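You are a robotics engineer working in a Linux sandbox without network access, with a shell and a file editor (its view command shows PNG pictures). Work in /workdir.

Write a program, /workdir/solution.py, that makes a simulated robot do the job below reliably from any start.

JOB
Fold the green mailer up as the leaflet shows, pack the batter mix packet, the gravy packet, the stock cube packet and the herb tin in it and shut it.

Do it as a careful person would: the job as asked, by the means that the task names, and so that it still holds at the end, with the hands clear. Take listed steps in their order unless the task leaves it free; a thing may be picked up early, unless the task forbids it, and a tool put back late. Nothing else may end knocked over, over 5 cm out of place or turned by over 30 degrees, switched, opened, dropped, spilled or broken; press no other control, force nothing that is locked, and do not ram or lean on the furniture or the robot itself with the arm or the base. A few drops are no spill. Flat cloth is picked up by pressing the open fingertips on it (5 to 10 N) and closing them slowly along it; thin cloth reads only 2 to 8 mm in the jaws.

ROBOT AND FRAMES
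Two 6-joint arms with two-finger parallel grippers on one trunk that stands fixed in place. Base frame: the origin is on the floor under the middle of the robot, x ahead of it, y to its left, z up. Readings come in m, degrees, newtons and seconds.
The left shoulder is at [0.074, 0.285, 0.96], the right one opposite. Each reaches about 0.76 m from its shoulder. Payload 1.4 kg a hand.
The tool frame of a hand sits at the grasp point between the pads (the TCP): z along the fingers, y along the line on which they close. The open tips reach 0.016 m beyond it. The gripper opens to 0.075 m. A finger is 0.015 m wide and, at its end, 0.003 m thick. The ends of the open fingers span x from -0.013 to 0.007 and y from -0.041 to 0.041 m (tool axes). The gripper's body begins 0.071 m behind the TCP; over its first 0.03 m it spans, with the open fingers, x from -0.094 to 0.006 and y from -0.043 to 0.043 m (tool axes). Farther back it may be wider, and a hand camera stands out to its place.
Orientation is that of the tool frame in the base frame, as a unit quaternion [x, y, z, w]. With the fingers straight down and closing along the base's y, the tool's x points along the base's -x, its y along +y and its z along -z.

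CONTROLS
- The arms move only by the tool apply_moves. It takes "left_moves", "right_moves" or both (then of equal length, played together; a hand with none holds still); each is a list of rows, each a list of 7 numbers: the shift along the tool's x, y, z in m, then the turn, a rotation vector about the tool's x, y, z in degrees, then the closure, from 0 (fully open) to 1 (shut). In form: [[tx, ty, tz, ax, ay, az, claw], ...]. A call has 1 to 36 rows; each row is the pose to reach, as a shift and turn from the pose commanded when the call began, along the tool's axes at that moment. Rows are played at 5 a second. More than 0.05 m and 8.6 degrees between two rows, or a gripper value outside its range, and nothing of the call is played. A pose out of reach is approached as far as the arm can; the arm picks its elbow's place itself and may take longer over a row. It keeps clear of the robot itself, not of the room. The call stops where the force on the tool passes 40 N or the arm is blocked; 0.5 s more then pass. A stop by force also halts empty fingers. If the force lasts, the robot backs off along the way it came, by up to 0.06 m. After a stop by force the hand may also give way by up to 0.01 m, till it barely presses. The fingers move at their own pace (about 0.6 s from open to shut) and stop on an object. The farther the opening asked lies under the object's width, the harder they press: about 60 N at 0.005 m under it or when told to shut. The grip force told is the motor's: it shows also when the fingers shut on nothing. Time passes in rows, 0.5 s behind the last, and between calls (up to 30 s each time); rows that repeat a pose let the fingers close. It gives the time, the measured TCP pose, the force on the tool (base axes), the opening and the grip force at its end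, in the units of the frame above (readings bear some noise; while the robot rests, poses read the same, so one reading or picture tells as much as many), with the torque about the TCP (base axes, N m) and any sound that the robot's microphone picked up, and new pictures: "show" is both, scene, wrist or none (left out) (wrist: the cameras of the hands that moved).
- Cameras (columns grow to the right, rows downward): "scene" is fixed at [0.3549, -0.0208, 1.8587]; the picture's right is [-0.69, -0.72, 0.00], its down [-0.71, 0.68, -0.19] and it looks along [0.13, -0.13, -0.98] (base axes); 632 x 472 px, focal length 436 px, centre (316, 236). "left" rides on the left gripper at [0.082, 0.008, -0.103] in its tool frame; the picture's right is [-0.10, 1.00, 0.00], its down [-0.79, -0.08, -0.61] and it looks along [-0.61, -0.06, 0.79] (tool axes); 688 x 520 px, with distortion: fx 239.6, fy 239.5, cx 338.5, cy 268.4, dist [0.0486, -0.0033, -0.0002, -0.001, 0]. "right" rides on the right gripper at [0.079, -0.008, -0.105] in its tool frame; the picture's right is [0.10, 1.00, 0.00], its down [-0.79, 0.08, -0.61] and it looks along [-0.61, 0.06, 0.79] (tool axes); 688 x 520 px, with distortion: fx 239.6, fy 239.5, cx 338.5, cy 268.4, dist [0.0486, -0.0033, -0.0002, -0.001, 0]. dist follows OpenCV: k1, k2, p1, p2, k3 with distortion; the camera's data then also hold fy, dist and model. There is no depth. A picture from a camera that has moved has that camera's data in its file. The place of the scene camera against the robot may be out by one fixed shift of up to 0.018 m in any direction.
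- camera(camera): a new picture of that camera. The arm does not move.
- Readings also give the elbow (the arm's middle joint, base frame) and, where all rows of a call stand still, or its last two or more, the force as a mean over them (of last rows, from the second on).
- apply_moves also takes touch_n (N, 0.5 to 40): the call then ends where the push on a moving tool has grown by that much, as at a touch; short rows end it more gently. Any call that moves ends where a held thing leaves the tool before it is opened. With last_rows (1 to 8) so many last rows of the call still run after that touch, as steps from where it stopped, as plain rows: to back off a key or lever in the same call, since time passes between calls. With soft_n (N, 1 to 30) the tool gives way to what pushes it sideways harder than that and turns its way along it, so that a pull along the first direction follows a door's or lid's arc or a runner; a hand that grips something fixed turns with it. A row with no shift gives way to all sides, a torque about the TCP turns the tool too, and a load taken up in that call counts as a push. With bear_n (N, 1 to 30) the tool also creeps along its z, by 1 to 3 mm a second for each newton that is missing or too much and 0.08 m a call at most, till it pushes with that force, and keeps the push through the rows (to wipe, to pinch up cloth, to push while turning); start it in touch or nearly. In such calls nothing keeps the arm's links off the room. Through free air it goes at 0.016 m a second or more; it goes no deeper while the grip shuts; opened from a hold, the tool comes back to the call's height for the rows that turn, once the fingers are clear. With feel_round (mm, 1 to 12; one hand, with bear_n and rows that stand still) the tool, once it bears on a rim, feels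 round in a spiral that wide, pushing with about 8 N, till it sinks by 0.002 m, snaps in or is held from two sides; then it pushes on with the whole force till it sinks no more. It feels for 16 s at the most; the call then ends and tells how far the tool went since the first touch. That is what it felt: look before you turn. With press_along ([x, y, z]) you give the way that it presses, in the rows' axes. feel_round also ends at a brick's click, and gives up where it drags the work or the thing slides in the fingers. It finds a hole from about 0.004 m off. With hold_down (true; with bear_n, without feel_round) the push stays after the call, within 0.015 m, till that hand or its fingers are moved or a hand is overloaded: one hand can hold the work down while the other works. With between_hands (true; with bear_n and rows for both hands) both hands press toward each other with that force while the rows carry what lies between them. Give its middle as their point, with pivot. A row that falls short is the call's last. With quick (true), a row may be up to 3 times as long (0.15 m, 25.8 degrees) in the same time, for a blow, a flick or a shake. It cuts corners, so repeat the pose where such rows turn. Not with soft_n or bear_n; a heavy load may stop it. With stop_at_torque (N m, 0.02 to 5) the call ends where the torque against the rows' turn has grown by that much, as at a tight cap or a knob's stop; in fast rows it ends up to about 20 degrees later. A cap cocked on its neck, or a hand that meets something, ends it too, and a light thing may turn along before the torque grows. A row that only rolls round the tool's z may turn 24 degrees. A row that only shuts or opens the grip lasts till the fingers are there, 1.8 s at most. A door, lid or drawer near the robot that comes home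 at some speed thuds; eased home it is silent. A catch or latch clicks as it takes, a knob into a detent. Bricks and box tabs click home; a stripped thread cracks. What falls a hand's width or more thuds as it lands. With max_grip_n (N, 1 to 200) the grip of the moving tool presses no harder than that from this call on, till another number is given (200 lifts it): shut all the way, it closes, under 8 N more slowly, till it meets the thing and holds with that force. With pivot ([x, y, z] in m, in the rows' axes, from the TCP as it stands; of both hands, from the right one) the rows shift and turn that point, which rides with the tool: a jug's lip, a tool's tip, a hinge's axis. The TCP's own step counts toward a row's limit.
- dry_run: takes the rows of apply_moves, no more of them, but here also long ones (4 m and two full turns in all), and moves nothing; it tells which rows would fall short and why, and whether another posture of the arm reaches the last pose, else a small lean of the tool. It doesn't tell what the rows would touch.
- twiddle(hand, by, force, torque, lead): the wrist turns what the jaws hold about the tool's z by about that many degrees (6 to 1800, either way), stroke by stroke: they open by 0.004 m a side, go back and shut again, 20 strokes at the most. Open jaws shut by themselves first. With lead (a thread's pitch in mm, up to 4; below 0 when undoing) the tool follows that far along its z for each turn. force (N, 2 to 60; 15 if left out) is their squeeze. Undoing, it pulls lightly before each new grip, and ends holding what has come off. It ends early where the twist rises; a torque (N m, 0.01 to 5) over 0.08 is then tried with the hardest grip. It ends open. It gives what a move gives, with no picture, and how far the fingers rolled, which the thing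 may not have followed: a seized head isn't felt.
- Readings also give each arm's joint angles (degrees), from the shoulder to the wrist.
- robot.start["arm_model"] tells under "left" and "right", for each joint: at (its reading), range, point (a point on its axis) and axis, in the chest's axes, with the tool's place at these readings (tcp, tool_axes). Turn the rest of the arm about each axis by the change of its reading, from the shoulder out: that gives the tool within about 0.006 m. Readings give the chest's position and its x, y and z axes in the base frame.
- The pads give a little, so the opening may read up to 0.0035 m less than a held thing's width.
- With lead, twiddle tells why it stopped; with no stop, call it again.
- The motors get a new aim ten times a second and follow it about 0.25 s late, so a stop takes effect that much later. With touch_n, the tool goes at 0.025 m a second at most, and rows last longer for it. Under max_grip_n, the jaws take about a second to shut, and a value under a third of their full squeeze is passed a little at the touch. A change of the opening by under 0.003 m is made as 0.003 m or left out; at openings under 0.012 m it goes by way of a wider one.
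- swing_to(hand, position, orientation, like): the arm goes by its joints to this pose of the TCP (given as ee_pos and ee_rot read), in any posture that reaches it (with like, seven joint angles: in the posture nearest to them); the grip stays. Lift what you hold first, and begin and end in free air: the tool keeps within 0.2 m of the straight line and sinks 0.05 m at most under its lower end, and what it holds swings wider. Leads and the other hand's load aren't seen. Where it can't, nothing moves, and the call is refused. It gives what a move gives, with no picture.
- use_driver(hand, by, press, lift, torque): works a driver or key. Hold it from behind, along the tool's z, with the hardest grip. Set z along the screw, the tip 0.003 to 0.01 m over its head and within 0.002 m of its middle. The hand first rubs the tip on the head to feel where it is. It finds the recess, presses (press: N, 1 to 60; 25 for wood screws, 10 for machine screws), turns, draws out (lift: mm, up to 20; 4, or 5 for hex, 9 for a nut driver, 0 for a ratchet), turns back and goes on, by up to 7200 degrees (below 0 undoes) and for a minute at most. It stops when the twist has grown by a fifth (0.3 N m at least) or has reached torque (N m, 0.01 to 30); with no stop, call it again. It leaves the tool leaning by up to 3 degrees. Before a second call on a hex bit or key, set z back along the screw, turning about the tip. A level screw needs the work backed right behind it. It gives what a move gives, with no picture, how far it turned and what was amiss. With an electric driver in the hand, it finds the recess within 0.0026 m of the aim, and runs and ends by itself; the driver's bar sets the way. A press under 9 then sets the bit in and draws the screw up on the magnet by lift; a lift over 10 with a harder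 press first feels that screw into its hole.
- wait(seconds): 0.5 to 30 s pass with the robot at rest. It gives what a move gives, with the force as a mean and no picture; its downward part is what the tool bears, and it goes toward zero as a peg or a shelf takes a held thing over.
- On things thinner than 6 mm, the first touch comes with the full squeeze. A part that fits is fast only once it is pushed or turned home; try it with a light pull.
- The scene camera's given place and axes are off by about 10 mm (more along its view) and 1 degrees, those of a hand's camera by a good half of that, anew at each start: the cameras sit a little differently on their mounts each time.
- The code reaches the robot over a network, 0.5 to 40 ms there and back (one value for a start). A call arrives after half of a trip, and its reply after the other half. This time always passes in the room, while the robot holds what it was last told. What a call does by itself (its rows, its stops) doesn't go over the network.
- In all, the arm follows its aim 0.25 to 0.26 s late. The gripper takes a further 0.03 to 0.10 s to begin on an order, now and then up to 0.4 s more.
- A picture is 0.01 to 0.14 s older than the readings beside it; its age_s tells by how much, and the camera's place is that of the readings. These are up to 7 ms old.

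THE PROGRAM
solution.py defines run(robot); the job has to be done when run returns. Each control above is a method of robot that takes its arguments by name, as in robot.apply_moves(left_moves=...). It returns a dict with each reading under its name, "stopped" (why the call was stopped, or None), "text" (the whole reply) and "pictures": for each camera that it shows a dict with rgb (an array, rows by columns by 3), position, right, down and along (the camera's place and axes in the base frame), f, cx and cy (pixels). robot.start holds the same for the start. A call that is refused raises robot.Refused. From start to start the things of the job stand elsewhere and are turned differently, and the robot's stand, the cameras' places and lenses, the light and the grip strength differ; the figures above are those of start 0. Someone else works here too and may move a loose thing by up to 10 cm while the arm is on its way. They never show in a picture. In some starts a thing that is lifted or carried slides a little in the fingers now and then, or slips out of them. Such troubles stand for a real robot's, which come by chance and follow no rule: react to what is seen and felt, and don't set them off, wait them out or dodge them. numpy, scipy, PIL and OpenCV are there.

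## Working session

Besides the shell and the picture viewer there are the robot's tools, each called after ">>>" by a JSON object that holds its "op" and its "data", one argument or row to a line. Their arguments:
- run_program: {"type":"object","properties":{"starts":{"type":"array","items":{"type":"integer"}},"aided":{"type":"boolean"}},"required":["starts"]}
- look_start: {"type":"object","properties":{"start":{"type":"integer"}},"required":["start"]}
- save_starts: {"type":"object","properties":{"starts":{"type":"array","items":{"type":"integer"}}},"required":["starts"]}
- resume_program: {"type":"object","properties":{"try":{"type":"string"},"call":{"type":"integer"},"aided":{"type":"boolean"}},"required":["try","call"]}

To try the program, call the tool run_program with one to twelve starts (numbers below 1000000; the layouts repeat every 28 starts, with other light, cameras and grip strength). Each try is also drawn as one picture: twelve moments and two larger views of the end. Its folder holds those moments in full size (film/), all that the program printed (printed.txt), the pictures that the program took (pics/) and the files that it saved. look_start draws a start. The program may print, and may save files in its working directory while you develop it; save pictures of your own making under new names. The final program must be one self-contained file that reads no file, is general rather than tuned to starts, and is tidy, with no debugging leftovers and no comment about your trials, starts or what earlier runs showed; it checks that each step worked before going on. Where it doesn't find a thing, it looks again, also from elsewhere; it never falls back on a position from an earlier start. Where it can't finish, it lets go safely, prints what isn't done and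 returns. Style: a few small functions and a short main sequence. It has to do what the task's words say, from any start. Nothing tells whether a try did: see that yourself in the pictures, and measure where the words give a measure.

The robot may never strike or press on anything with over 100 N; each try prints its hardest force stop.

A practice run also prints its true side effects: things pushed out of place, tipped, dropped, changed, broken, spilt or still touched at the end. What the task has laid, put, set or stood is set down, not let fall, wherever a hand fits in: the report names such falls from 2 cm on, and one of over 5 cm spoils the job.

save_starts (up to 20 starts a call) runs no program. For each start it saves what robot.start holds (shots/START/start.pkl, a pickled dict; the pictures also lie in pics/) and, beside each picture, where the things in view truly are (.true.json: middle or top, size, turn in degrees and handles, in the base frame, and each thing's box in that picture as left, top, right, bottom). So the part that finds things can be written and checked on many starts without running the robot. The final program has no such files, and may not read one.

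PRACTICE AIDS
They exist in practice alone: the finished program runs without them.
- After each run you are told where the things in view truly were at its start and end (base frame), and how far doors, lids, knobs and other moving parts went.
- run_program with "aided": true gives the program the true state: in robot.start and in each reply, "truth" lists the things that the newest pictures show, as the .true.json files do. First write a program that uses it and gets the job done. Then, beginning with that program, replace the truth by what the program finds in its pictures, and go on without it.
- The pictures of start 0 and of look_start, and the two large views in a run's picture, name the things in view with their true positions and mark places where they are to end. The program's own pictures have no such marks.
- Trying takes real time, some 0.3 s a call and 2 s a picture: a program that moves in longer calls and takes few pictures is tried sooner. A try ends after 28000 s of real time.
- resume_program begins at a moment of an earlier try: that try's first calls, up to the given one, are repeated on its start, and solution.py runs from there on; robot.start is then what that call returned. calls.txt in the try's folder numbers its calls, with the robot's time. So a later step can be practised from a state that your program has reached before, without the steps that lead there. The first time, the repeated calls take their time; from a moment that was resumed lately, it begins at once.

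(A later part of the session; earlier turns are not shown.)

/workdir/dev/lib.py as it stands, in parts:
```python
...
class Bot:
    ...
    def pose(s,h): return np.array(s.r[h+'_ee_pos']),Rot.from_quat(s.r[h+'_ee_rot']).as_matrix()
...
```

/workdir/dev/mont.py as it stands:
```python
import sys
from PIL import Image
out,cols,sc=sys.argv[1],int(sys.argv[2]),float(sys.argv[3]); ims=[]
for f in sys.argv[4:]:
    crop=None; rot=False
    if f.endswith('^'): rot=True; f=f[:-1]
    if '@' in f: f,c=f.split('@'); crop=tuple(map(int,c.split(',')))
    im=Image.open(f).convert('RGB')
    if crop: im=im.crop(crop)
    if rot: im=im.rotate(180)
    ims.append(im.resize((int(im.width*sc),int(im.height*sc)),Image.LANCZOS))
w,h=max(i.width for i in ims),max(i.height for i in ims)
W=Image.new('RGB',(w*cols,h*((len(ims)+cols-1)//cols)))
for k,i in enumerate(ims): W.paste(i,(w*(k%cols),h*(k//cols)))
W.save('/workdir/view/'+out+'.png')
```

>>> {"op": "run_program", "data": {
  "starts": [21],
  "aided": true
}}

```text
start 21: the program ran to its end; ended at 166 s after 92 calls; force stops 0; side effects: none; picture: runs/008_start21/film.png
truly, at the start (base frame, m): green mailer middle [0.414, 0.092, 0.741], turned -101.0 degrees; batter mix packet middle [0.533, -0.244, 0.755], turned -33.0 degrees; green mailer inside top [0.418, 0.091, 0.743], turned -101.0 degrees; gravy packet middle [0.489, -0.304, 0.754], turned -38.0 degrees; stock cube packet middle [0.445, -0.363, 0.753], turned -34.0 degrees; herb tin middle [0.401, -0.423, 0.754], turned -39.0 degrees; green mailer right front ear middle [0.291, -0.021, 0.741], turned to -0.0 degrees (shut 90.0, open 0.0); green mailer front wall middle [0.317, 0.112, 0.741], turned to 0.0 degrees (shut 90.0, open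 0.0); green mailer right outer wall middle [0.386, -0.046, 0.741], turned to 0.0 degrees (shut 90.0, open 0.0); green mailer right wall top middle [0.378, -0.081, 0.741], turned to 0.0 degrees (shut 90.0, open 0.0); green mailer right inner wall middle [0.371, -0.116, 0.741], turned to 0.0 degrees (shut 90.0, open 0.0); green mailer right back ear middle [0.483, -0.06, 0.741], turned to 0.0 degrees (shut 90.0, open 0.0); small steel tray middle [0.469, -0.331, 0.746], turned -36.0 degrees; green mailer left front ear middle [0.345, 0.243, 0.741], turned to -0.0 degrees (shut 90.0, open 0.0); green mailer back wall middle [0.511, 0.072, 0.741], turned to -0.0 degrees (shut 90.0, open 0.0); green mailer left outer wall middle [0.442, 0.23, 0.741], turned to 0.0 degrees (shut 90.0, open 0.0)
truly, at the end (base frame, m): green mailer middle [0.413, 0.092, 0.742], turned -102.0 degrees; batter mix packet middle [0.533, -0.244, 0.755], turned -33.0 degrees; green mailer inside top [0.417, 0.091, 0.743], turned -102.0 degrees; gravy packet middle [0.489, -0.304, 0.754], turned -38.0 degrees; stock cube packet middle [0.445, -0.363, 0.753], turned -34.0 degrees; herb tin middle [0.401, -0.423, 0.754], turned -39.0 degrees; small steel tray middle [0.469, -0.331, 0.746], turned -36.0 degrees; green mailer left front ear middle [0.344, 0.244, 0.742], turned to 0.0 degrees (shut 90.0, open 0.0); green mailer left inner wall middle [0.456, 0.3, 0.742], turned to 0.0 degrees (shut 90.0, open 0.0); green mailer left wall top middle [0.449, 0.265, 0.742], turned to 0.0 degrees (shut 90.0, open 0.0); green mailer left outer wall middle [0.441, 0.23, 0.742], turned to 0.0 degrees (shut 90.0, open 0.0)
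truly, parts that move: green mailer right front ear turns from 90 (shut) to 0 (open) degrees: -0 at the start, -0 to -0 on the way, 0 at the end; green mailer front wall turns from 90 (shut) to 0 (open) degrees: 0 at the start, 0 to 0 on the way, 0 at the end; green mailer right outer wall turns from 90 (shut) to 0 (open) degrees: 0 at the start, 0 to 0 on the way, 0 at the end; green mailer right wall top turns from 90 (shut) to 0 (open) degrees: 0 at the start, 0 to 0 on the way, 0 at the end; green mailer right inner wall turns from 90 (shut) to 0 (open) degrees: 0 at the start, 0 to 0 on the way, 0 at the end; green mailer right back ear turns from 90 (shut) to 0 (open) degrees: 0 at the start, 0 to 0 on the way, 0 at the end; green mailer left front ear turns from 90 (shut) to 0 (open) degrees: -0 at the start, -0 to -0 on the way, 0 at the end; green mailer back wall turns from 90 (shut) to 0 (open) degrees: -0 at the start, -0 to -0 on the way, -0 at the end
```

```bash
cd /workdir/runs/008_start21; python3 ../../dev/mont.py a 6 0.45 $(for h in left right; do for k in 0 1 2 3 4 5 6 7 8 9 10 11; do echo c_${h}_$k.png^; done; done); grep -v pic log.txt | cut -c1-110 | head -24
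cat > /workdir/dev/cam.py <<'E'
import numpy as np, cv2
def cam_pose(p): return np.array(p['position'],float),np.array([p['right'],p['down'],p['along']],float).T
def intr(p):
    return np.array([[p['f'],0,p['cx']],[0,p.get('fy',p['f']),p['cy']],[0,0,1.]]),np.array(p.get('dist',np.zeros(5)),float)
def proj(p,X,pose=None):
    c,R=pose or cam_pose(p); Y=(np.asarray(X,float)-c)@R; z=np.maximum(Y[...,2],1e-3); x,y=Y[...,0]/z,Y[...,1]/z
    K,d=intr(p); r2=np.minimum(x*x+y*y,6); k=1+d[0]*r2+d[1]*r2**2
    xd=x*k+2*d[2]*x*y+d[3]*(r2+2*x*x); yd=y*k+d[2]*(r2+2*y*y)+2*d[3]*x*y
    return np.stack([K[0,0]*xd+K[0,2],K[1,1]*yd+K[1,2]],-1)
def rectify(p,o,M,pose=None,x=(-.27,.27),y=(-.16,.35),res=0.0005,z=0.003):
    X,Y=np.meshgrid(np.arange(x[0],x[1],res),np.arange(y[1],y[0],-res))
    uv=proj(p,o+np.stack([X,Y,np.full_like(X,z)],-1)@M.T,pose).astype(np.float32)
    return cv2.remap(p['rgb'],uv[...,0],uv[...,1],cv2.INTER_CUBIC)
E
cd /workdir; python3 - <<'E'
import sys; sys.path.insert(0,'dev')
from cam import *; from kin import *
import pickle
from PIL import Image
p,r,t=pickle.load(open('runs/008_start21/s.pkl','rb'))
im=rectify(p,np.array([0.4135,0.092,0.74]),rz(-101.5),res=0.0004)
for v in range(-250,270,50):
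    cv2.line(im,(int((v+270)/0.4),0),(int((v+270)/0.4),20),(255,0,0))
for v in range(-150,350,50):
    cv2.line(im,(0,int((350-v)/0.4)),(20,int((350-v)/0.4)),(255,0,0))
Image.fromarray(im).save('view/b.png')
E
```

```text
#1  t=2 | r m[610, -51, 259] e[-2, -3, -1] F[-1, -1, -1] g75 | M[0.414, 0.092, 0.741] -101 0 |   
#2  t=7 | l m[-63, 134, 69] e[-1, -5, 7] F[0, -2, 0] g75 | M[0.414, 0.092, 0.741] -101 0 |   
#4  t=12 | l m[-138, 13, 113] e[1, -1, -9] F[0, 3, 0] g0 | M[0.414, 0.092, 0.741] -101 0 |   
#6  t=16 | l m[-19, 97, 92] e[0, -5, 6] F[-1, -3, 0] g38 | M[0.414, 0.092, 0.741] -101 0 |   
#8  t=19 | l m[12, -19, 146] e[1, 1, -6] F[1, 1, 0] g75 | M[0.414, 0.092, 0.741] -101 0 |   
#10  t=22 | l m[-62, -48, 133] e[2, 6, 0] F[1, 2, 0] g0 | M[0.414, 0.092, 0.741] -101 0 |   
#12  t=27 | l m[47, 40, 115] e[-3, -2, 6] F[-1, -3, 1] g37 | M[0.414, 0.092, 0.741] -101 0 |   
#14  t=30 | l m[-78, -13, 161] e[4, 7, -5] F[1, 3, 0] g75 | M[0.414, 0.092, 0.741] -101 0 |   
#16  t=34 | l m[7, 65, 167] e[-1, -2, 6] F[-1, -2, -1] g0 | M[0.414, 0.092, 0.741] -101 0 |   
#18  t=40 | l m[-156, 16, 124] e[-1, -1, -4] F[0, 2, 0] g36 | M[0.414, 0.092, 0.741] -101 0 |   
#20  t=42 | l m[-108, -40, 96] e[-2, -1, -3] F[0, 2, -1] g75 | M[0.414, 0.092, 0.741] -101 0 |   
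#22  t=46 | l m[30, 67, 103] e[-5, 1, 6] F[-1, -2, 0] g0 | M[0.414, 0.092, 0.741] -101 0 |   
#24  t=49 | l m[-111, -49, 91] e[-3, 1, -6] F[-1, 2, 0] g38 | M[0.414, 0.092, 0.741] -101 0 |   
#26  t=52 | l m[-83, 114, 158] e[-2, 1, 9] F[0, -3, -1] g75 | M[0.414, 0.092, 0.741] -101 0 |   
#28  t=55 | l m[33, -35, 72] e[0, -2, -10] F[1, 2, -1] g0 | M[0.414, 0.092, 0.741] -101 0 |   
#30  t=58 | l m[-177, 98, 163] e[-4, 0, 5] F[2, -2, 0] g37 | M[0.414, 0.092, 0.741] -101 0 |   
#32  t=61 | l m[-104, 37, 55] e[1, 2, 3] F[-1, -2, 0] g75 | M[0.414, 0.092, 0.741] -101 0 |   
#34  t=64 | l m[-67, 102, 93] e[-5, 1, 8] F[-1, -3, -1] g0 | M[0.414, 0.092, 0.741] -101 0 |   
#36  t=66 | l m[13, 9, 64] e[-2, -1, -11] F[0, 2, 0] g38 | M[0.414, 0.092, 0.741] -101 0 |   
#38  t=70 | l m[-91, 78, 122] e[-1, -1, 4] F[-1, -3, 0] g75 | M[0.414, 0.092, 0.741] -101 0 |   
#40  t=73 | l m[-31, 38, 45] e[1, 2, 3] F[-1, -3, 0] g0 | M[0.414, 0.092, 0.741] -101 0 |   
#42  t=75 | l m[-178, -19, 156] e[2, 1, -12] F[0, 1, -1] g37 | M[0.414, 0.092, 0.741] -101 0 |   
#44  t=78 | l m[-26, 88, 51] e[1, -7, 7] F[-1, -3, 0] g75 | M[0.414, 0.092, 0.741] -101 0 |   
#46  t=83 | l m[-367, -236, 257] e[2, 3, -3] F[2, -1, -1] g75 | M[0.414, 0.092, 0.741] -101 0 |   
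```

View /workdir/view/a.png

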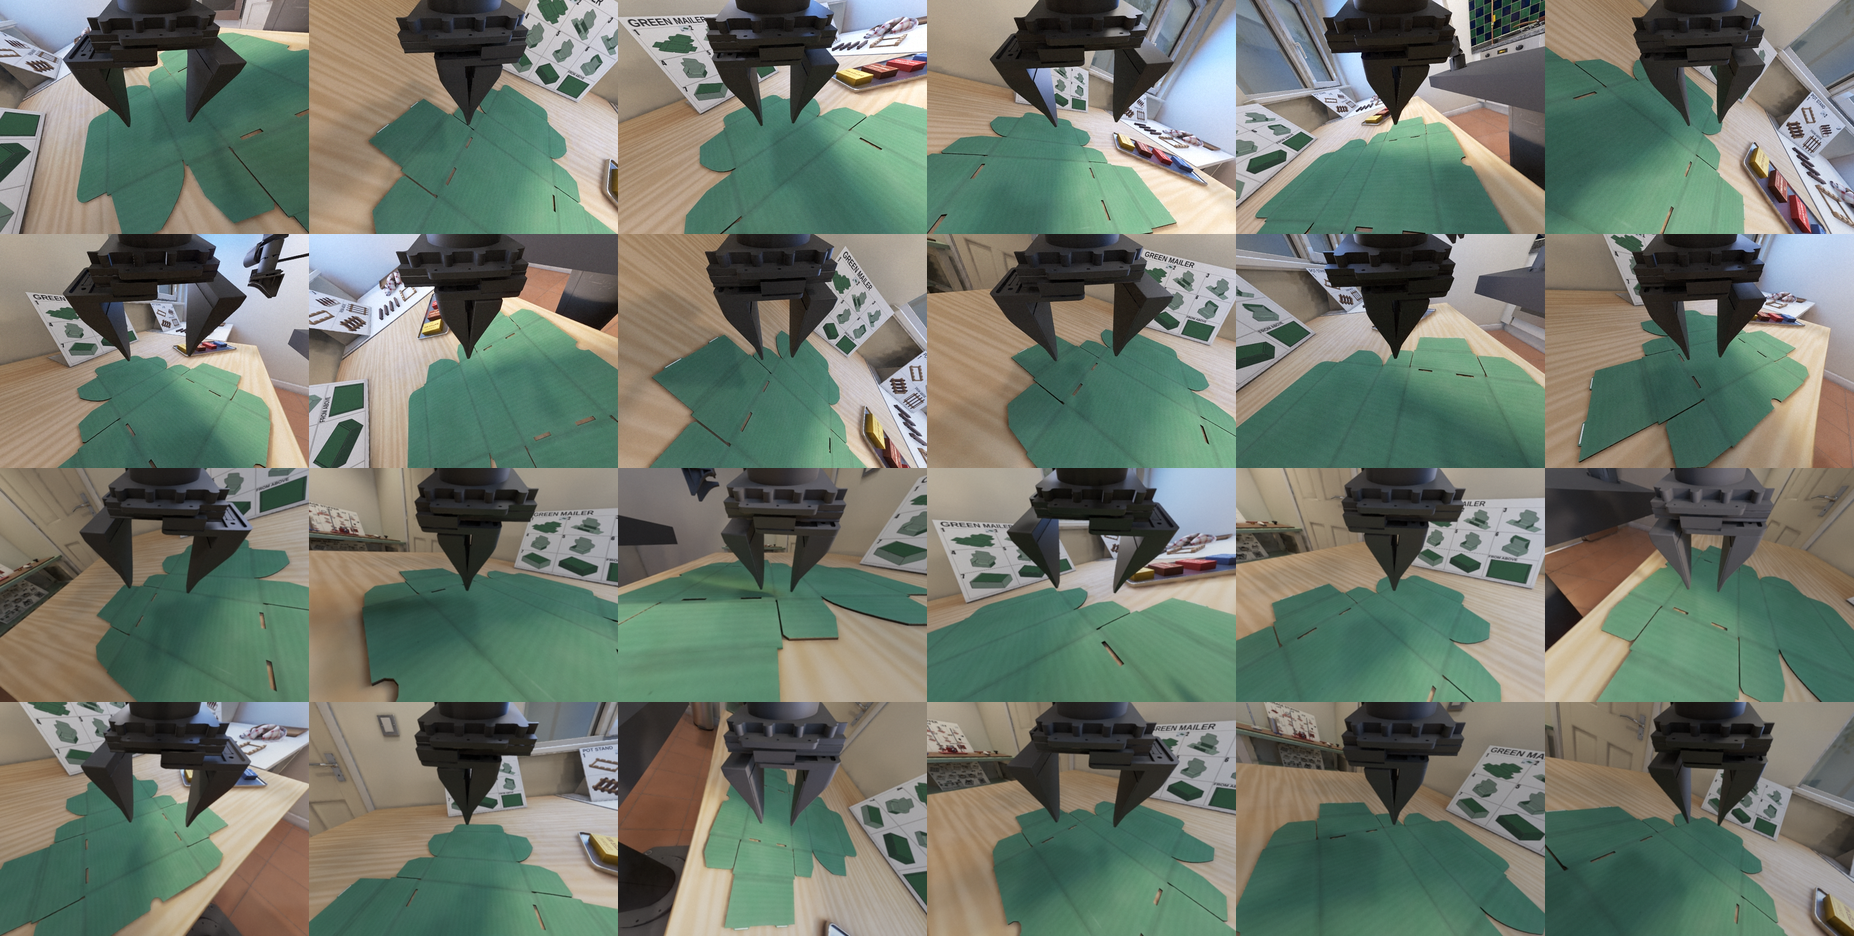

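View /workdir/view/b.png

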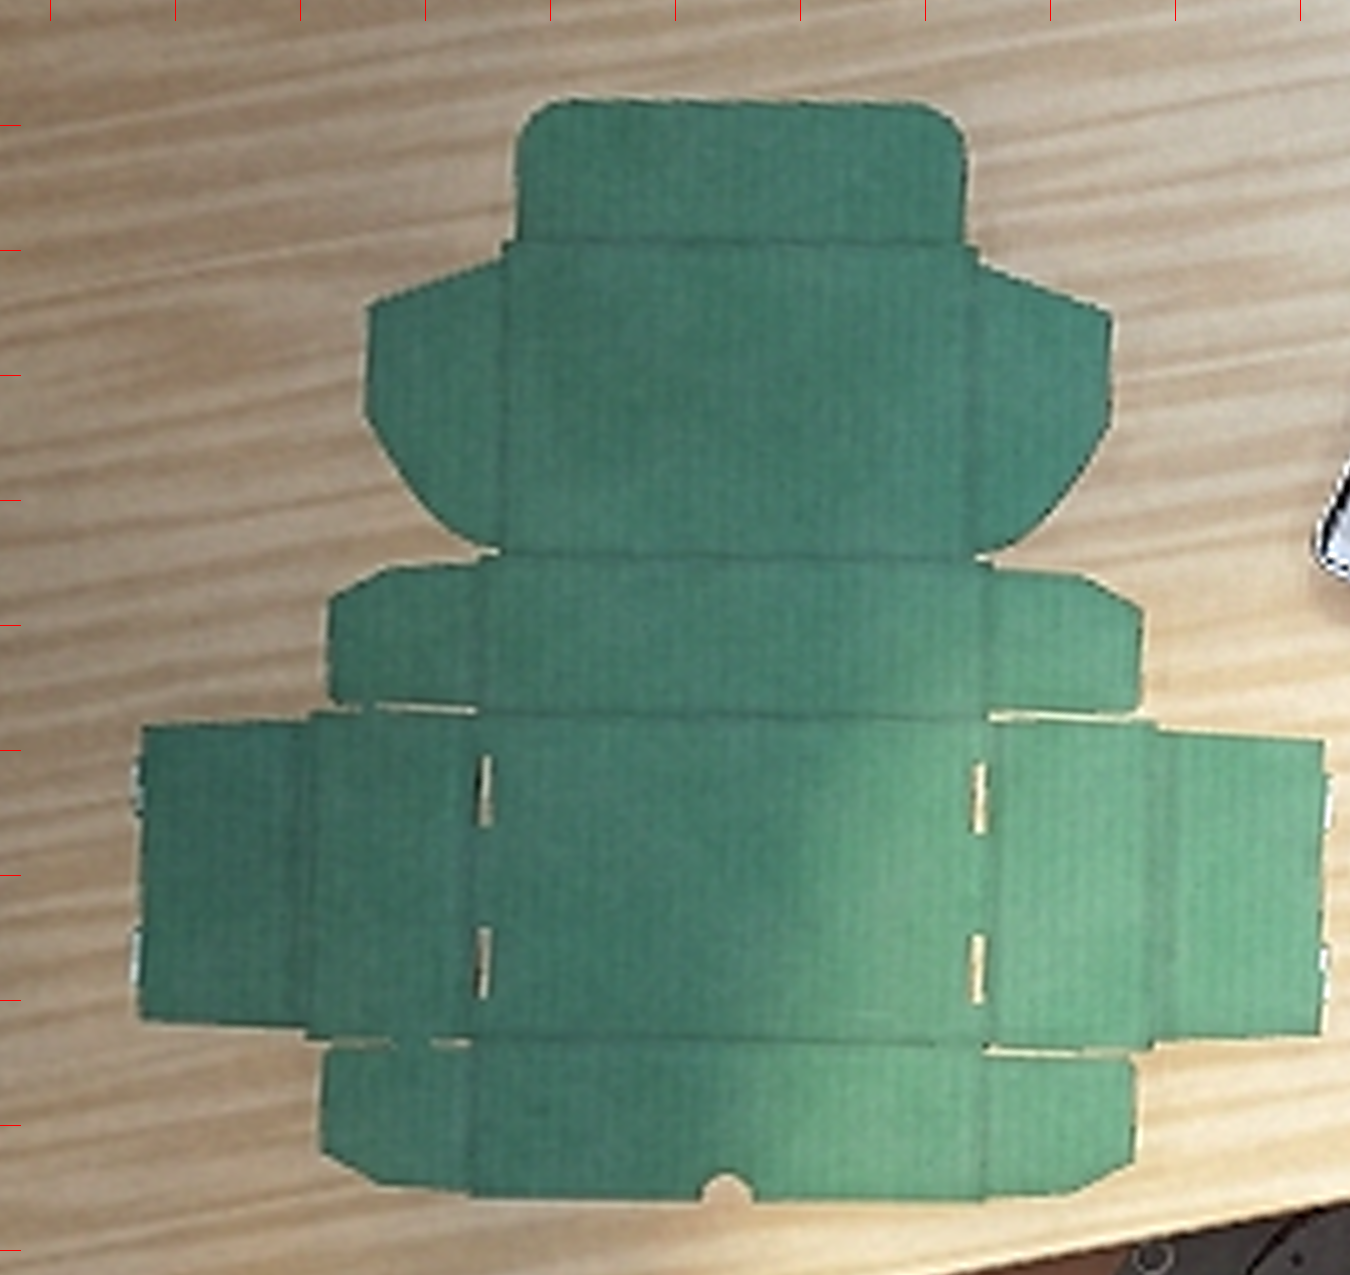

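```bash
cd /workdir; cat > dev/fit0.py <<'E'
import numpy as np, cv2, pickle
from scipy.optimize import least_squares
from scipy.ndimage import map_coordinates
from cam import *; from kin import *
HALF=[(0,-120.5),(5,-122),(9,-125.5),(10.5,-131),(105,-131),(105,-128.5),(141,-126),(166,-112),(166,-72),(105,-69),(105,-66.5),(176,-66.5),(176,-63),(243,-60),(243,60),(176,63),(176,66.5),(105,66.5),(105,69),(166,72),(166,112),(141,126),(105,128.5),(105,131),(96.5,131),(96.5,133),(112,139),(125,149),(140,167),(153,188),(153,232),(96.5,254),(96.5,261),(92,261),(92,299),(89,309),(82,316),(72,319),(0,319)]
def samples(half=None,step=5):
    H=np.array(half or HALF,float); P=np.r_[H,H[::-1]*[-1,1]]; pts=[];nrm=[]
    for a,b in zip(P[:-1],P[1:]):
        L=np.linalg.norm(b-a)
        if L<8: continue
        n=int(L//step); t=(b-a)/L
        for k in range(n):
            m=a+(b-a)*(k+.5)/n
            if 63.5<abs(m[1])<73 and 100<abs(m[0])<166 and abs(t[0])>.9: continue
            if abs(m[0])>240 and 22<abs(m[1])<50: continue
            pts.append(m); nrm.append([t[1],-t[0]])
    return np.c_[np.array(pts)/1000,np.full(len(pts),0.003)],np.c_[np.array(nrm),np.zeros(len(pts))]
def greenness(rgb):
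    f=cv2.GaussianBlur(rgb.astype(np.float32),(0,0),0.7); return (f[...,1]-f[...,0])/(f[...,1]+f[...,0]+20)
def match(p,g,pose,X,N,rad):
    u=proj(p,X,pose); T=np.cross([0,0,1],N); t=proj(p,X+T*0.001,pose)-u; sc=np.linalg.norm(t,axis=1); t/=sc[:,None]+1e-9
    n=np.c_[t[:,1],-t[:,0]]; n*=np.sign(np.sum(n*(proj(p,X+N*0.001,pose)-u),1))[:,None]
    H,W=g.shape; ok=((X-pose[0])@pose[1][:,2]>0.03)&(u[:,0]>4)&(u[:,0]<W-5)&(u[:,1]>4)&(u[:,1]<H-5)
    s=np.arange(-rad-8,rad+8.01,0.5); S=u[:,None]+s[None,:,None]*n[:,None]
    v=map_coordinates(g,[S[...,1],S[...,0]],order=1,mode='nearest')
    k=16; i=np.arange(k,len(s)-k)
    d=v[:,i-2]-v[:,i+2]
    good=(v[:,i-5]>0.08)&(np.minimum(v[:,i+8],v[:,i+15])<-0.03)
    d=np.where(good,d,0)*(1-0.3*np.abs(s[i])/rad); j=d.argmax(1); r=np.arange(len(j)); ok&=d[r,j]>0.04
    jj=j+k; w=np.stack([np.maximum(v[r,jj+m-1]-v[r,jj+m+1],0) for m in range(-3,4)],1)**2; off=s[jj]+0.5*(w@np.arange(-3,4))/(w.sum(1)+1e-9)
    return ok,u+off[:,None]*n,n
def fitpose(p,pose,X,N,rads=(30,20,12,6,4,3)):
    g=greenness(p['rgb']); c,R=pose
    for rad in rads:
        ok,m,n=match(p,g,(c,R),X,N,rad)
        if ok.sum()<15: return None,0,0
        f=lambda x:np.r_[np.sum((proj(p,X[ok],(c+x[:3],rv(x[3:])@R))-m[ok])*n[ok],1),x[:3]/0.02,x[3:]/4]
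        s=least_squares(f,np.zeros(6),loss='soft_l1' if rad>10 else 'cauchy',f_scale=max(0.5,rad/6),x_scale=[.001]*3+[.3]*3); c,R=c+s.x[:3],rv(s.x[3:])@R
    e=s.fun[:-6]; return (c,R),int((abs(e)<1.5).sum()),np.median(abs(e))
if __name__=='__main__':
    from PIL import Image
    o=np.array([0.4135,0.092,0.74]); M=rz(-101.5); X,N=samples(); out={}; acc=[];ws=[]
    for h in('left','right'):
        for k in range(22):
            p,r,t=pickle.load(open(f'/workdir/runs/008_start21/c_{h}_{k}.pkl','rb'))
            c,R=cam_pose(p); p0=(M.T@(c-o),M.T@R); pose,n,e=fitpose(p,p0,X,N)
            if pose is None: print(h,k,'fail'); continue
            print(h,k,n,round(e,2),((pose[0]-p0[0])*1000).round(1),Rot.from_matrix(pose[1]@p0[1].T).as_rotvec(degrees=True).round(1))
            out[h,k]=(pose,n,e)
    pickle.dump(out,open('/workdir/dev/poses.pkl','wb'))
E
cd dev; python3 fit0.py
```

```text
left 0 165 0.14 [ 7.8 -5.1  7.1] [ 3.9  0.4 -0.8]
left 1 162 0.13 [  1.  -10.2  -9.6] [ 3.9  1.7 -1.2]
left 2 126 0.14 [ 0.6 -5.2 -4.9] [ 4.   0.2 -0.7]
left 3 154 0.18 [ 5.7 -4.9 -3.6] [ 4.2  1.2 -0.2]
left 4 166 0.09 [ 4.6 -0.7  5.2] [ 4.5  0.7 -0.4]
left 5 139 0.1 [-2.4 -9.5 -6.7] [ 4.2  0.5 -0.8]
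left 6 202 0.16 [ 4.1 -3.1 -0.8] [ 4.3  1.1 -0.4]
left 7 136 0.1 [ 8.2 -6.   4.6] [ 3.7 -0.3 -0.7]
left 8 159 0.13 [  1.2 -10.  -10.5] [ 3.9  2.2 -1. ]
left 9 161 0.18 [-0.3 -7.3 -5.2] [ 3.7  1.4 -0.8]
left 10 142 0.11 [ 3.  -2.2 -1.1] [ 4.2 -0.1 -0.5]
left 11 186 0.24 [ 1.6 -1.4 -1.3] [ 3.6  1.5 -0.9]
left 12 154 0.16 [ 1.2 -3.1 -8.2] [ 4.   0.9 -0.9]
left 13 164 0.18 [ 1.  -3.4 -4.7] [ 3.7  0.  -0.8]
left 14 234 0.13 [ 2.6 -1.8  6.7] [ 4.2  1.6 -0.4]
left 15 77 0.2 [ 2.  -5.3 -1.6] [ 3.8  0.8 -0.6]
left 16 151 0.13 [ 3.4 -4.4  0.8] [ 4.   0.3 -0.5]
left 17 98 0.08 [ 3.7 -4.4  6.6] [ 4.  -0.2 -0.4]
left 18 140 0.14 [ 3.3 -5.4 -0.2] [ 4.1  1.9 -0.1]
left 19 137 0.16 [ 1.3 -4.5 -6.7] [ 4.2  0.3 -0.5]
left 20 234 0.21 [ 1.1 -0.1 -2.1] [ 4.2  1.5 -0.8]
left 21 105 0.22 [ 2.8 -5.  -3. ] [ 4.   0.9 -0.3]
right 0 179 0.21 [ 5.2  3.4 -3.4] [-0.3 -2.5  0.9]
right 1 150 0.11 [ 7.   5.1 -7.7] [-0.2 -3.4  0.8]
right 2 196 0.07 [ 6.9  3.5 -2.3] [-1.1 -2.5  0.7]
right 3 83 0.08 [-0.1  1.4 -5.8] [-1.4 -3.2  0.6]
right 4 179 0.15 [ 6.5  1.9 -2.4] [-0.8 -2.8  0.7]
right 5 168 0.17 [ 5.7  7.9 -1.4] [-0.8 -3.1  1. ]
right 6 189 0.19 [ 1.5  2.9 -5.3] [-0.4 -2.3  1.5]
right 7 153 0.12 [ 4.5 -2.1 -6.2] [-0.9 -2.9  1.4]
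right 8 202 0.16 [6.4 7.1 0.6] [-0.9 -3.1  1. ]
right 9 190 0.13 [ 5.1  1.4 -2.3] [-0.4 -3.1  1.3]
right 10 184 0.12 [ 5.8  1.7 -2. ] [-0.8 -3.2  1.2]
right 11 135 0.08 [ 7.3  2.8 -3.8] [-0.8 -3.4  0.9]
right 12 214 0.09 [ 4.7  2.4 -3.1] [-1.1 -2.3  0.7]
right 13 182 0.16 [ 3.7  5.8 -0.2] [-1.2 -3.   1.3]
right 14 162 0.14 [ 2.4  2.5 -0.4] [-1.2 -1.1  1.3]
right 15 157 0.16 [ 4.2  2.  -3.2] [-1.2 -2.5  1.5]
right 16 205 0.15 [5.  4.2 1. ] [-1.3 -2.7  0.9]
right 17 140 0.19 [ 5.5  2.3 -4.5] [-0.8 -2.5  1.4]
right 18 175 0.2 [ 3.5  4.3 -0.2] [-1.4 -2.5  1.3]
right 19 112 0.11 [ 1.3 -4.7 -1.2] [-1.2 -2.   1.3]
right 20 174 0.11 [-0.  -1.1 -1.6] [-1.3 -2.2  1.2]
right 21 167 0.14 [ 6.7  3.7 -6.2] [-0.2 -3.6  1.2]
```

```bash
cd /workdir/dev; cat > refine.py <<'E'
from fit0 import *
from PIL import Image
poses=pickle.load(open('poses.pkl','rb')); acc=0;ws=0
res=0.0002
X,Y=np.meshgrid(np.arange(-.01,.255,res),np.arange(.33,-.14,-res))
for (h,k),(pose,n,e) in poses.items():
    p,r,t=pickle.load(open(f'/workdir/runs/008_start21/c_{h}_{k}.pkl','rb'))
    rgb=p['rgb'].astype(np.float32); g=greenness(p['rgb'])
    grip=(np.abs(g)<0.06)&(rgb.mean(2)<110); grip=cv2.morphologyEx(grip.astype(np.uint8),cv2.MORPH_OPEN,np.ones((7,7))); free=1-cv2.dilate(grip,np.ones((21,21))).astype(np.float32)
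    for s in(1,-1):
        P=np.stack([s*X,Y,np.full_like(X,.003)],-1); uv=proj(p,P,pose).astype(np.float32); d=P-pose[0]; D=np.linalg.norm(d,axis=-1)
        w=cv2.remap(free,uv[...,0],uv[...,1],cv2.INTER_LINEAR)*((d@pose[1][:,2])>0.03)*(pose[0][2]/D**2)**4
        acc=acc+w[...,None]*cv2.remap(rgb,uv[...,0],uv[...,1],cv2.INTER_CUBIC); ws=ws+w
im=np.clip(acc/(ws[...,None]+1e-9),0,255).astype(np.uint8)
for x,y in HALF: cv2.circle(im,(int((x+10)*5),int((330-y)*5)),3,(255,0,0),-1)
for v in range(0,255,10): cv2.line(im,((v+10)*5,0),((v+10)*5,20 if v%50 else 40),(0,0,255))
Image.fromarray(np.rot90(im,-1)).resize((1880,1060),Image.LANCZOS).save('/workdir/view/a.png')
E
python3 refine.py
cat > errfit.py <<'E'
from fit0 import *
poses=pickle.load(open('poses.pkl','rb'))
o=np.array([0.4135,0.092,0.74]); M=rz(-101.5)
def grav(h,q):
    p,R,ps,ax=fk(h,q,True)
    ms=[(1.2,(ps[1]+ps[2])/2,2),(1.0,(ps[2]+ps[3])/2,3),(0.45,ps[4],4),(0.4,ps[5],5),(0.6,p+R@[-0.04,0,-0.11],6)]
    return np.array([sum(m*9.81*np.cross(c-ps[i],[0,0,-1])@ax[i] for m,c,l in ms if l>i) for i in range(6)])
for h in('left','right'):
    D=[];prev=None
    for k in range(22):
        p,r,t=pickle.load(open(f'/workdir/runs/008_start21/c_{h}_{k}.pkl','rb'))
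        q=q6(r,h); P=np.array(r[h+'_ee_pos']); R=Rot.from_quat(r[h+'_ee_rot']).as_matrix(); q,_=ik(h,P,R,q); c,Rc=cam_pose(p)
        pose=poses[h,k][0]
        D.append((q,R.T@(c-P),R.T@Rc,o+M@pose[0],M@pose[1],np.sign(q-prev) if prev is not None else np.zeros(6),grav(h,q))); prev=q
    print('mount',np.mean([d[1] for d in D],0),np.std([d[1] for d in D],0))
    for use in ([],['g'],['d'],['s'],['g','s'],['g','d','s']):
        def f(x,pr=True):
            E=[]
            for q,cm,Rm,c,Rc,dr,g in D:
                dq=x[:6]+('g' in use)*x[12:18]*g+('d' in use)*x[18:24]*dr+('s' in use)*x[24:30]*np.tanh(g/0.05)
                P,R=fk(h,q+dq); cc=P+R@(cm+x[6:9]/1000); RR=R@rv(x[9:12])@Rm
                tipv=Rm.T@(np.array([0,0,.016])-cm)
                E.append(np.r_[((cc+RR@tipv)-(c+Rc@tipv))*1000,Rot.from_matrix(RR@Rc.T).as_rotvec(degrees=True)*3])
            E=np.array(E)
            return np.r_[E.ravel(),x[:6]/3,x[6:9]/4,x[9:12]/1,x[12:]/1] if pr else E
        s=least_squares(f,np.zeros(30)); E=f(s.x,False)
        print(h,use,'rms',np.sqrt((E**2).mean(0)).round(2),'\n   off',s.x[:6].round(2),'cam',s.x[6:12].round(1),'g',s.x[12:18].round(2),'d',s.x[18:24].round(2),'s',s.x[24:].round(2))
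    print(np.array([d[6] for d in D]).round(1)[:6])
E
python3 errfit.py
```

```text
mount [ 0.0785  0.0083 -0.1049] [0.0002 0.0002 0.0001]
left [] rms [2.49 2.57 2.78 1.31 1.47 1.  ] 
   off [ 0.72 -1.96  3.53 -4.48  0.79 -0.44] cam [ 0.8 -0.3 -1.8 -0.7 -0.5  0.1] g [0. 0. 0. 0. 0. 0.] d [0. 0. 0. 0. 0. 0.] s [0. 0. 0. 0. 0. 0.]
left ['g'] rms [1.79 2.34 1.6  1.35 1.53 0.84] 
   off [ 0.72 -5.33  3.98 -4.49  0.81 -0.48] cam [ 0.1  0.6  1.9 -0.6 -0.4  0. ] g [0.   0.25 0.05 0.07 0.94 0.24] d [0. 0. 0. 0. 0. 0.] s [0. 0. 0. 0. 0. 0.]
left ['d'] rms [2.11 2.29 2.5  1.23 1.32 0.69] 
   off [ 0.75 -2.65  4.13 -4.6   0.87 -0.44] cam [ 0.2  0.3  0.2 -0.6 -0.4  0. ] g [ 0. -0. -0. -0.  0. -0.] d [-0.06  0.14 -0.22 -0.12 -0.09 -0.15] s [0. 0. 0. 0. 0. 0.]
left ['s'] rms [2.48 2.57 2.75 1.41 1.44 0.85] 
   off [ 0.73 -1.71  3.11 -4.08  0.84 -0.4 ] cam [ 0.9 -0.3 -1.9 -0.7 -0.6  0.1] g [ 0. -0. -0.  0. -0. -0.] d [-0.  0.  0. -0.  0.  0.] s [-0.   -0.19  0.35 -0.35 -0.08  1.12]
left ['g', 's'] rms [1.75 2.34 1.58 1.43 1.49 0.71] 
   off [ 0.72 -4.79  3.56 -4.55  0.81 -0.44] cam [ 0.2  0.6  2.  -0.6 -0.4  0. ] g [0.   0.25 0.05 0.07 0.69 0.06] d [ 0. -0. -0.  0. -0. -0.] s [-0.   -0.53  0.4   0.12  0.05  1.12]
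left ['g', 'd', 's'] rms [1.71 2.18 1.59 1.43 1.44 0.62] 
   off [ 0.78 -4.62  4.04 -4.43  0.85 -0.4 ] cam [ 0.1  0.7  1.1 -0.5 -0.4 -0. ] g [ 0.    0.24 -0.03 -0.23  0.84  0.03] d [-0.06 -0.15 -0.21 -0.1  -0.07 -0.12] s [-0.   -0.51  0.45 -0.06  0.01  0.62]
[[ 0.  11.1  5.1  0.6 -0.   0. ]
 [ 0.  10.   4.7  0.1  0.2 -0. ]
 [ 0.  11.6  5.3  0.5 -0.   0. ]
 [ 0.   7.   5.2  1.   0.1 -0. ]
 [ 0.   5.7  5.   0.7  0.2  0. ]
 [ 0.   9.7  5.   0.7  0.2 -0. ]]
mount [ 0.0801 -0.0086 -0.105 ] [0.0002 0.0002 0.0002]
right [] rms [1.52 2.11 1.52 0.63 0.68 0.62] 
   off [-0.48  1.59 -2.29  3.07  0.51 -1.43] cam [ 2.9  1.7  1.2 -0.3  0.3 -0.4] g [0. 0. 0. 0. 0. 0.] d [0. 0. 0. 0. 0. 0.] s [0. 0. 0. 0. 0. 0.]
right ['g'] rms [1.4  2.12 1.47 0.63 0.55 0.63] 
   off [-0.48  2.11 -2.56  2.8   0.49 -1.44] cam [ 3.   1.7  1.5 -0.3  0.2 -0.4] g [-0.   -0.04  0.02  0.66 -0.18  0.02] d [0. 0. 0. 0. 0. 0.] s [0. 0. 0. 0. 0. 0.]
right ['d'] rms [1.1  1.54 1.39 0.64 0.57 0.65] 
   off [-0.48  2.05 -2.69  3.12  0.41 -1.49] cam [ 3.   1.3 -0.8 -0.2  0.2 -0.4] g [ 0.  0. -0.  0. -0. -0.] d [-0.21  0.1   0.22  0.04 -0.05 -0.09] s [0. 0. 0. 0. 0. 0.]
right ['s'] rms [1.5  2.09 1.52 0.69 0.66 0.63] 
   off [-0.48  1.49 -2.07  2.71  0.5  -1.43] cam [ 2.8  1.6  0.7 -0.3  0.3 -0.4] g [-0. -0. -0. -0. -0.  0.] d [-0. -0.  0.  0.  0. -0.] s [ 0.    0.17 -0.23  0.3  -0.09  0.16]
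right ['g', 's'] rms [1.4  2.1  1.46 0.66 0.55 0.63] 
   off [-0.48  1.93 -2.35  2.53  0.48 -1.44] cam [ 3.   1.7  1.4 -0.3  0.2 -0.4] g [ 0.   -0.04  0.03  0.64  0.24  0.01] d [-0.  0. -0.  0.  0.  0.] s [-0.    0.21 -0.26  0.28 -0.09  0.14]
right ['g', 'd', 's'] rms [1.01 1.51 1.16 0.66 0.56 0.64] 
   off [-0.46  3.15 -2.86  2.69  0.45 -1.49] cam [ 3.1  1.3 -0.7 -0.2  0.1 -0.4] g [ 0.   -0.13  0.07  0.36  0.2  -0.01] d [-0.22  0.2   0.21  0.05 -0.02 -0.11] s [ 0.    0.35 -0.32  0.3   0.04 -0.29]
[[ 0.  11.6  5.5  0.7  0.1 -0. ]
 [ 0.  11.5  5.3  0.9 -0.1  0. ]
 [ 0.  10.2  4.7  0.9  0.1 -0. ]
 [ 0.  10.1  4.9  0.7 -0.2 -0. ]
 [ 0.  12.1  5.6  0.7 -0.1 -0. ]
 [ 0.   9.1  5.   0.7 -0.   0. ]]
```

View /workdir/view/a.png

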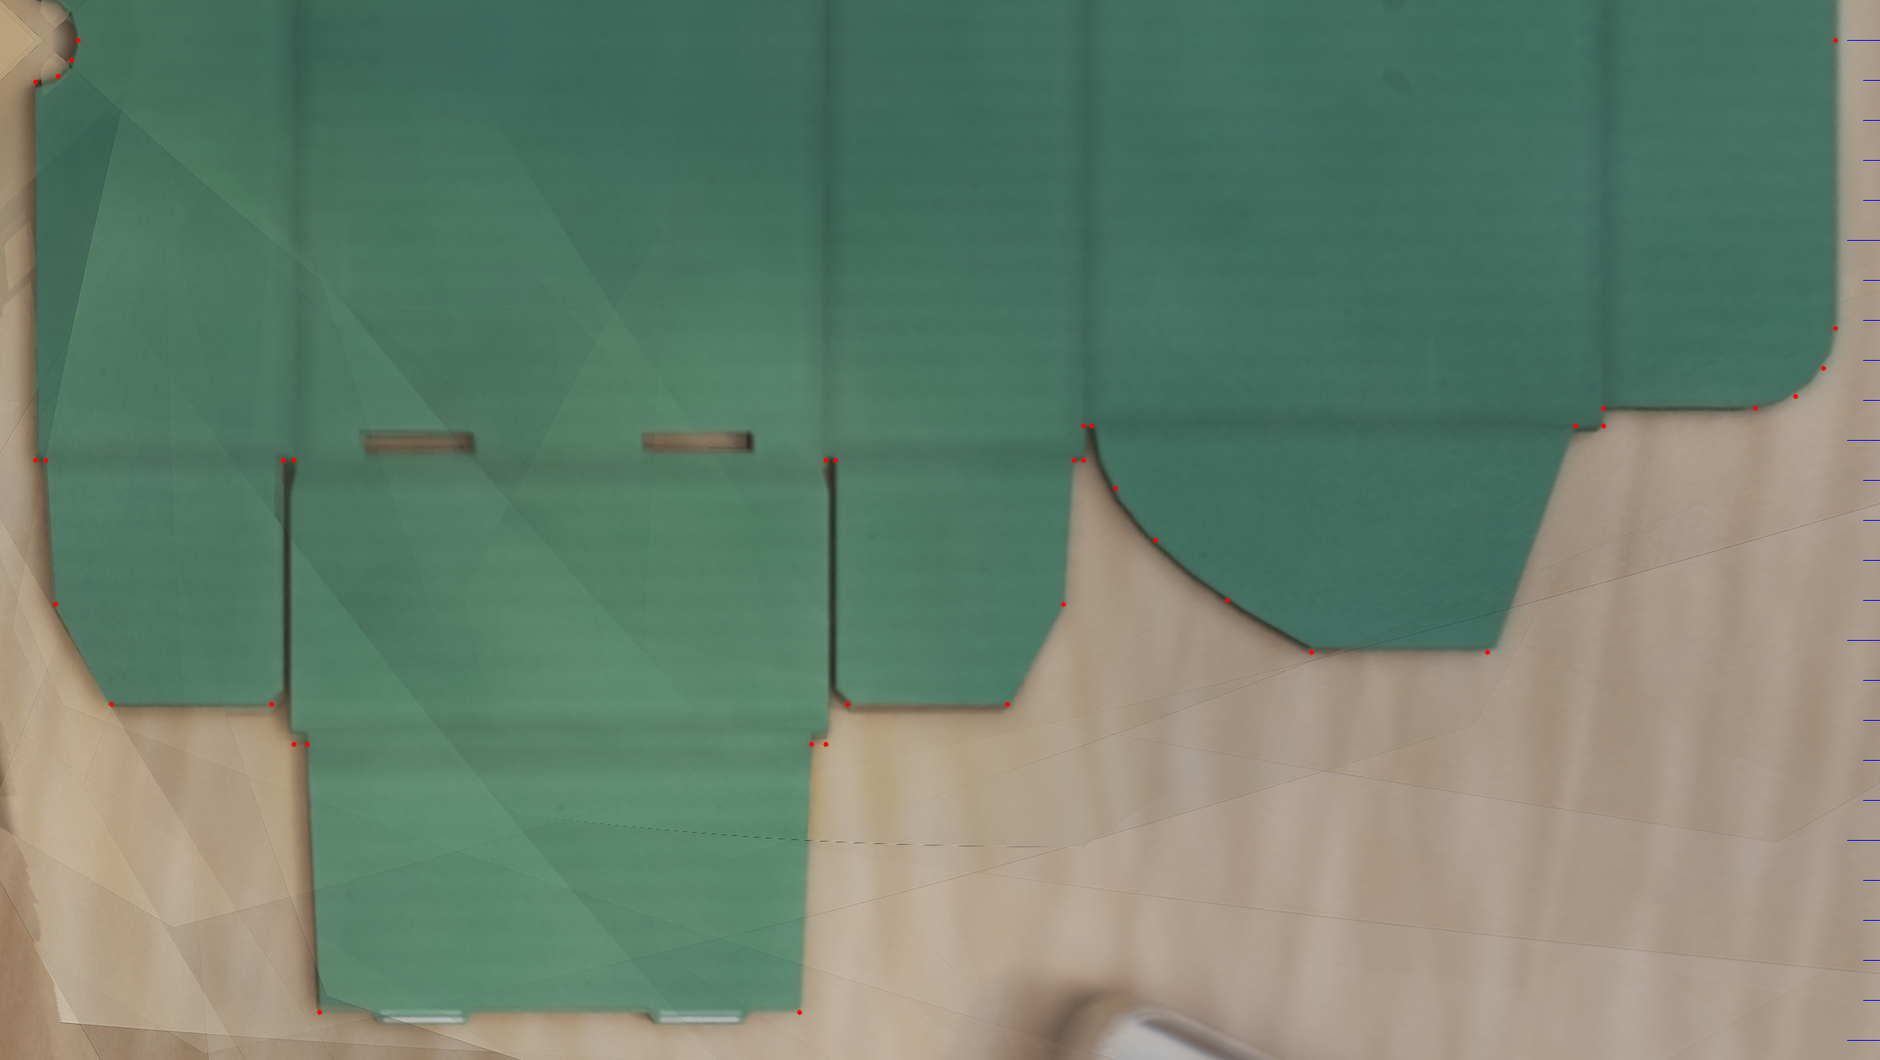

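```bash
cd /workdir/dev; python3 - <<'E'
from fit0 import *
n=1
for h in('left','right'):
    prev=None
    for k in range(22):
        n+=2
        p,r,t=pickle.load(open(f'/workdir/runs/008_start21/c_{h}_{k}.pkl','rb'))
        cmd,_=pickle.load(open(f'/workdir/runs/008_start21/st/{n}.pkl','rb'))
        q=q6(r,h); qc,_=ik(h,*cmd[h],q)
        if prev is not None and k<15: print(h,k,'err',(q-qc).round(1),'move',(qc-prev).round().astype(int), 'q',q.round().astype(int))
        prev=qc
    n+=1
E
```

```text
left 1 err [ 0.5  1.8 -1.   0.7  0.8 -0.3] move [-23 -10   6  21 -19 114] q [ 0 42 80 59 69 24]
left 2 err [-0.2 -1.   0.4  1.2 -0.6  0.7] move [ 28  13 -19  -9  27 -37] q [ 27  53  62  51  95 -12]
left 3 err [ 0.5  1.6 -1.3  1.1  0.7 -0.6] move [ -4 -43  59 -36 -24  29] q [ 24  13 119  15  72  16]
left 4 err [ 0.6  0.8 -0.7 -0.9  0.9  0.7] move [ -8  -6   8  10 -11 -82] q [ 16   6 128  23  62 -65]
left 5 err [-0.5 -1.5  1.3 -0.7 -0.6 -0.8] move [  6  33 -35   2   3 113] q [21 36 95 26 63 46]
left 6 err [ 0.4  1.8 -0.9 -1.1 -0.6  0.6] move [ -8 -26  17   9   6 -77] q [ 14  13 110  34  69 -29]
left 7 err [-0.3 -1.4  0.8 -0.2 -0.8  0.6] move [ 23  21 -27  11  29 -50] q [ 36  32  84  46  98 -79]
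left 8 err [ 0.1  0.9 -0.8  0.8  0.8 -0.6] move [-44   6   3   5 -45  99] q [-7 40 86 52 54 18]
left 9 err [-0.5  1.3 -1.   1.  -0.7 -0.8] move [ 17 -22  31 -23  32  19] q [  9  19 117  29  85  37]
left 10 err [-0.4 -1.6  1.6 -1.2  0.5  0.6] move [ 22  30 -49  23  -8 -85] q [ 31  46  71  50  78 -46]
left 11 err [-0.2  1.9 -1.5  1.   0.7 -1. ] move [-21 -24  40 -11  -5  25] q [ 10  26 108  40  74 -24]
left 12 err [-0.4 -2.5  2.8 -1.8 -0.6 -0.6] move [  5  34 -71  32   9  13] q [ 15  56  41  70  81 -10]
left 13 err [-0.1  2.  -0.7  0.2 -0.7 -0.6] move [ 20 -34  76 -52  10  26] q [ 35  26 113  20  91  16]
left 14 err [-0.1 -0.9  0.4 -0.4  0.8  0.5] move [-35  13 -38  32 -35 -97] q [  0  36  76  51  57 -80]
right 1 err [-0.2  1.5 -0.5  0.9 -0.9  0.6] move [ 12  -3  21 -30  28 -18] q [ 58  51  78  19 107  23]
right 2 err [-0.5  0.6  0.6 -0.2  0.5  0.5] move [-26  -7  18  -6 -41 -55] q [ 31  43  97  11  68 -32]
right 3 err [-0.3 -1.5  1.4 -1.1 -0.7 -0.9] move [  9   0  -6  15  56 115] q [ 40  42  92  26 123  81]
right 4 err [-0.2 -2.4  2.4 -1.5  0.6  0.6] move [  4  16 -46  29 -26 -63] q [44 56 46 54 98 20]
right 5 err [-0.4  1.9 -1.1  1.1  0.7  0.9] move [  3 -29  57 -30 -10 -62] q [ 47  32 100  27  88 -42]
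right 6 err [ 0.1 -1.2  0.6 -0.7  0.7 -0.6] move [  1  17 -39  44   5 136] q [49 46 62 70 94 92]
right 7 err [ 0.5 -0.3 -0.4  0.7 -0.8  0.9] move [ -3   1  -5 -22  17 -41] q [ 46  48  57  49 110  53]
right 8 err [-0.3  1.9 -0.9 -0.1 -0.7  0.9] move [ 11 -20  33   2   2 -71] q [ 56  30  89  50 112 -19]
right 9 err [ 0.3 -0.9  0.1  0.4  0.5 -1. ] move [ -5  24 -34   0 -15  42] q [52 52 57 50 98 22]
right 10 err [ 0.3 -2.   2.1 -0.8 -0.9  0.8] move [  0   8 -13   1   7 -18] q [ 51  59  46  50 103   5]
right 11 err [-0.4 -1.8  1.9 -1.1 -0.9 -1.1] move [ 6  4 -9 15 22 35] q [ 56  63  37  65 125  38]
right 12 err [-0.1 -1.5  1.6 -1.3  0.5  0.6] move [-31 -24  52 -42 -65 -96] q [ 26  40  89  22  62 -57]
right 13 err [-0.  -1.7  2.  -1.3 -0.8 -1. ] move [ 18  19 -40  38  33   4] q [ 44  58  49  60  94 -55]
right 14 err [ 0.3  2.  -0.8  0.9  0.9 -1.1] move [-24 -18  47 -32 -41  86] q [20 44 93 31 55 31]
```

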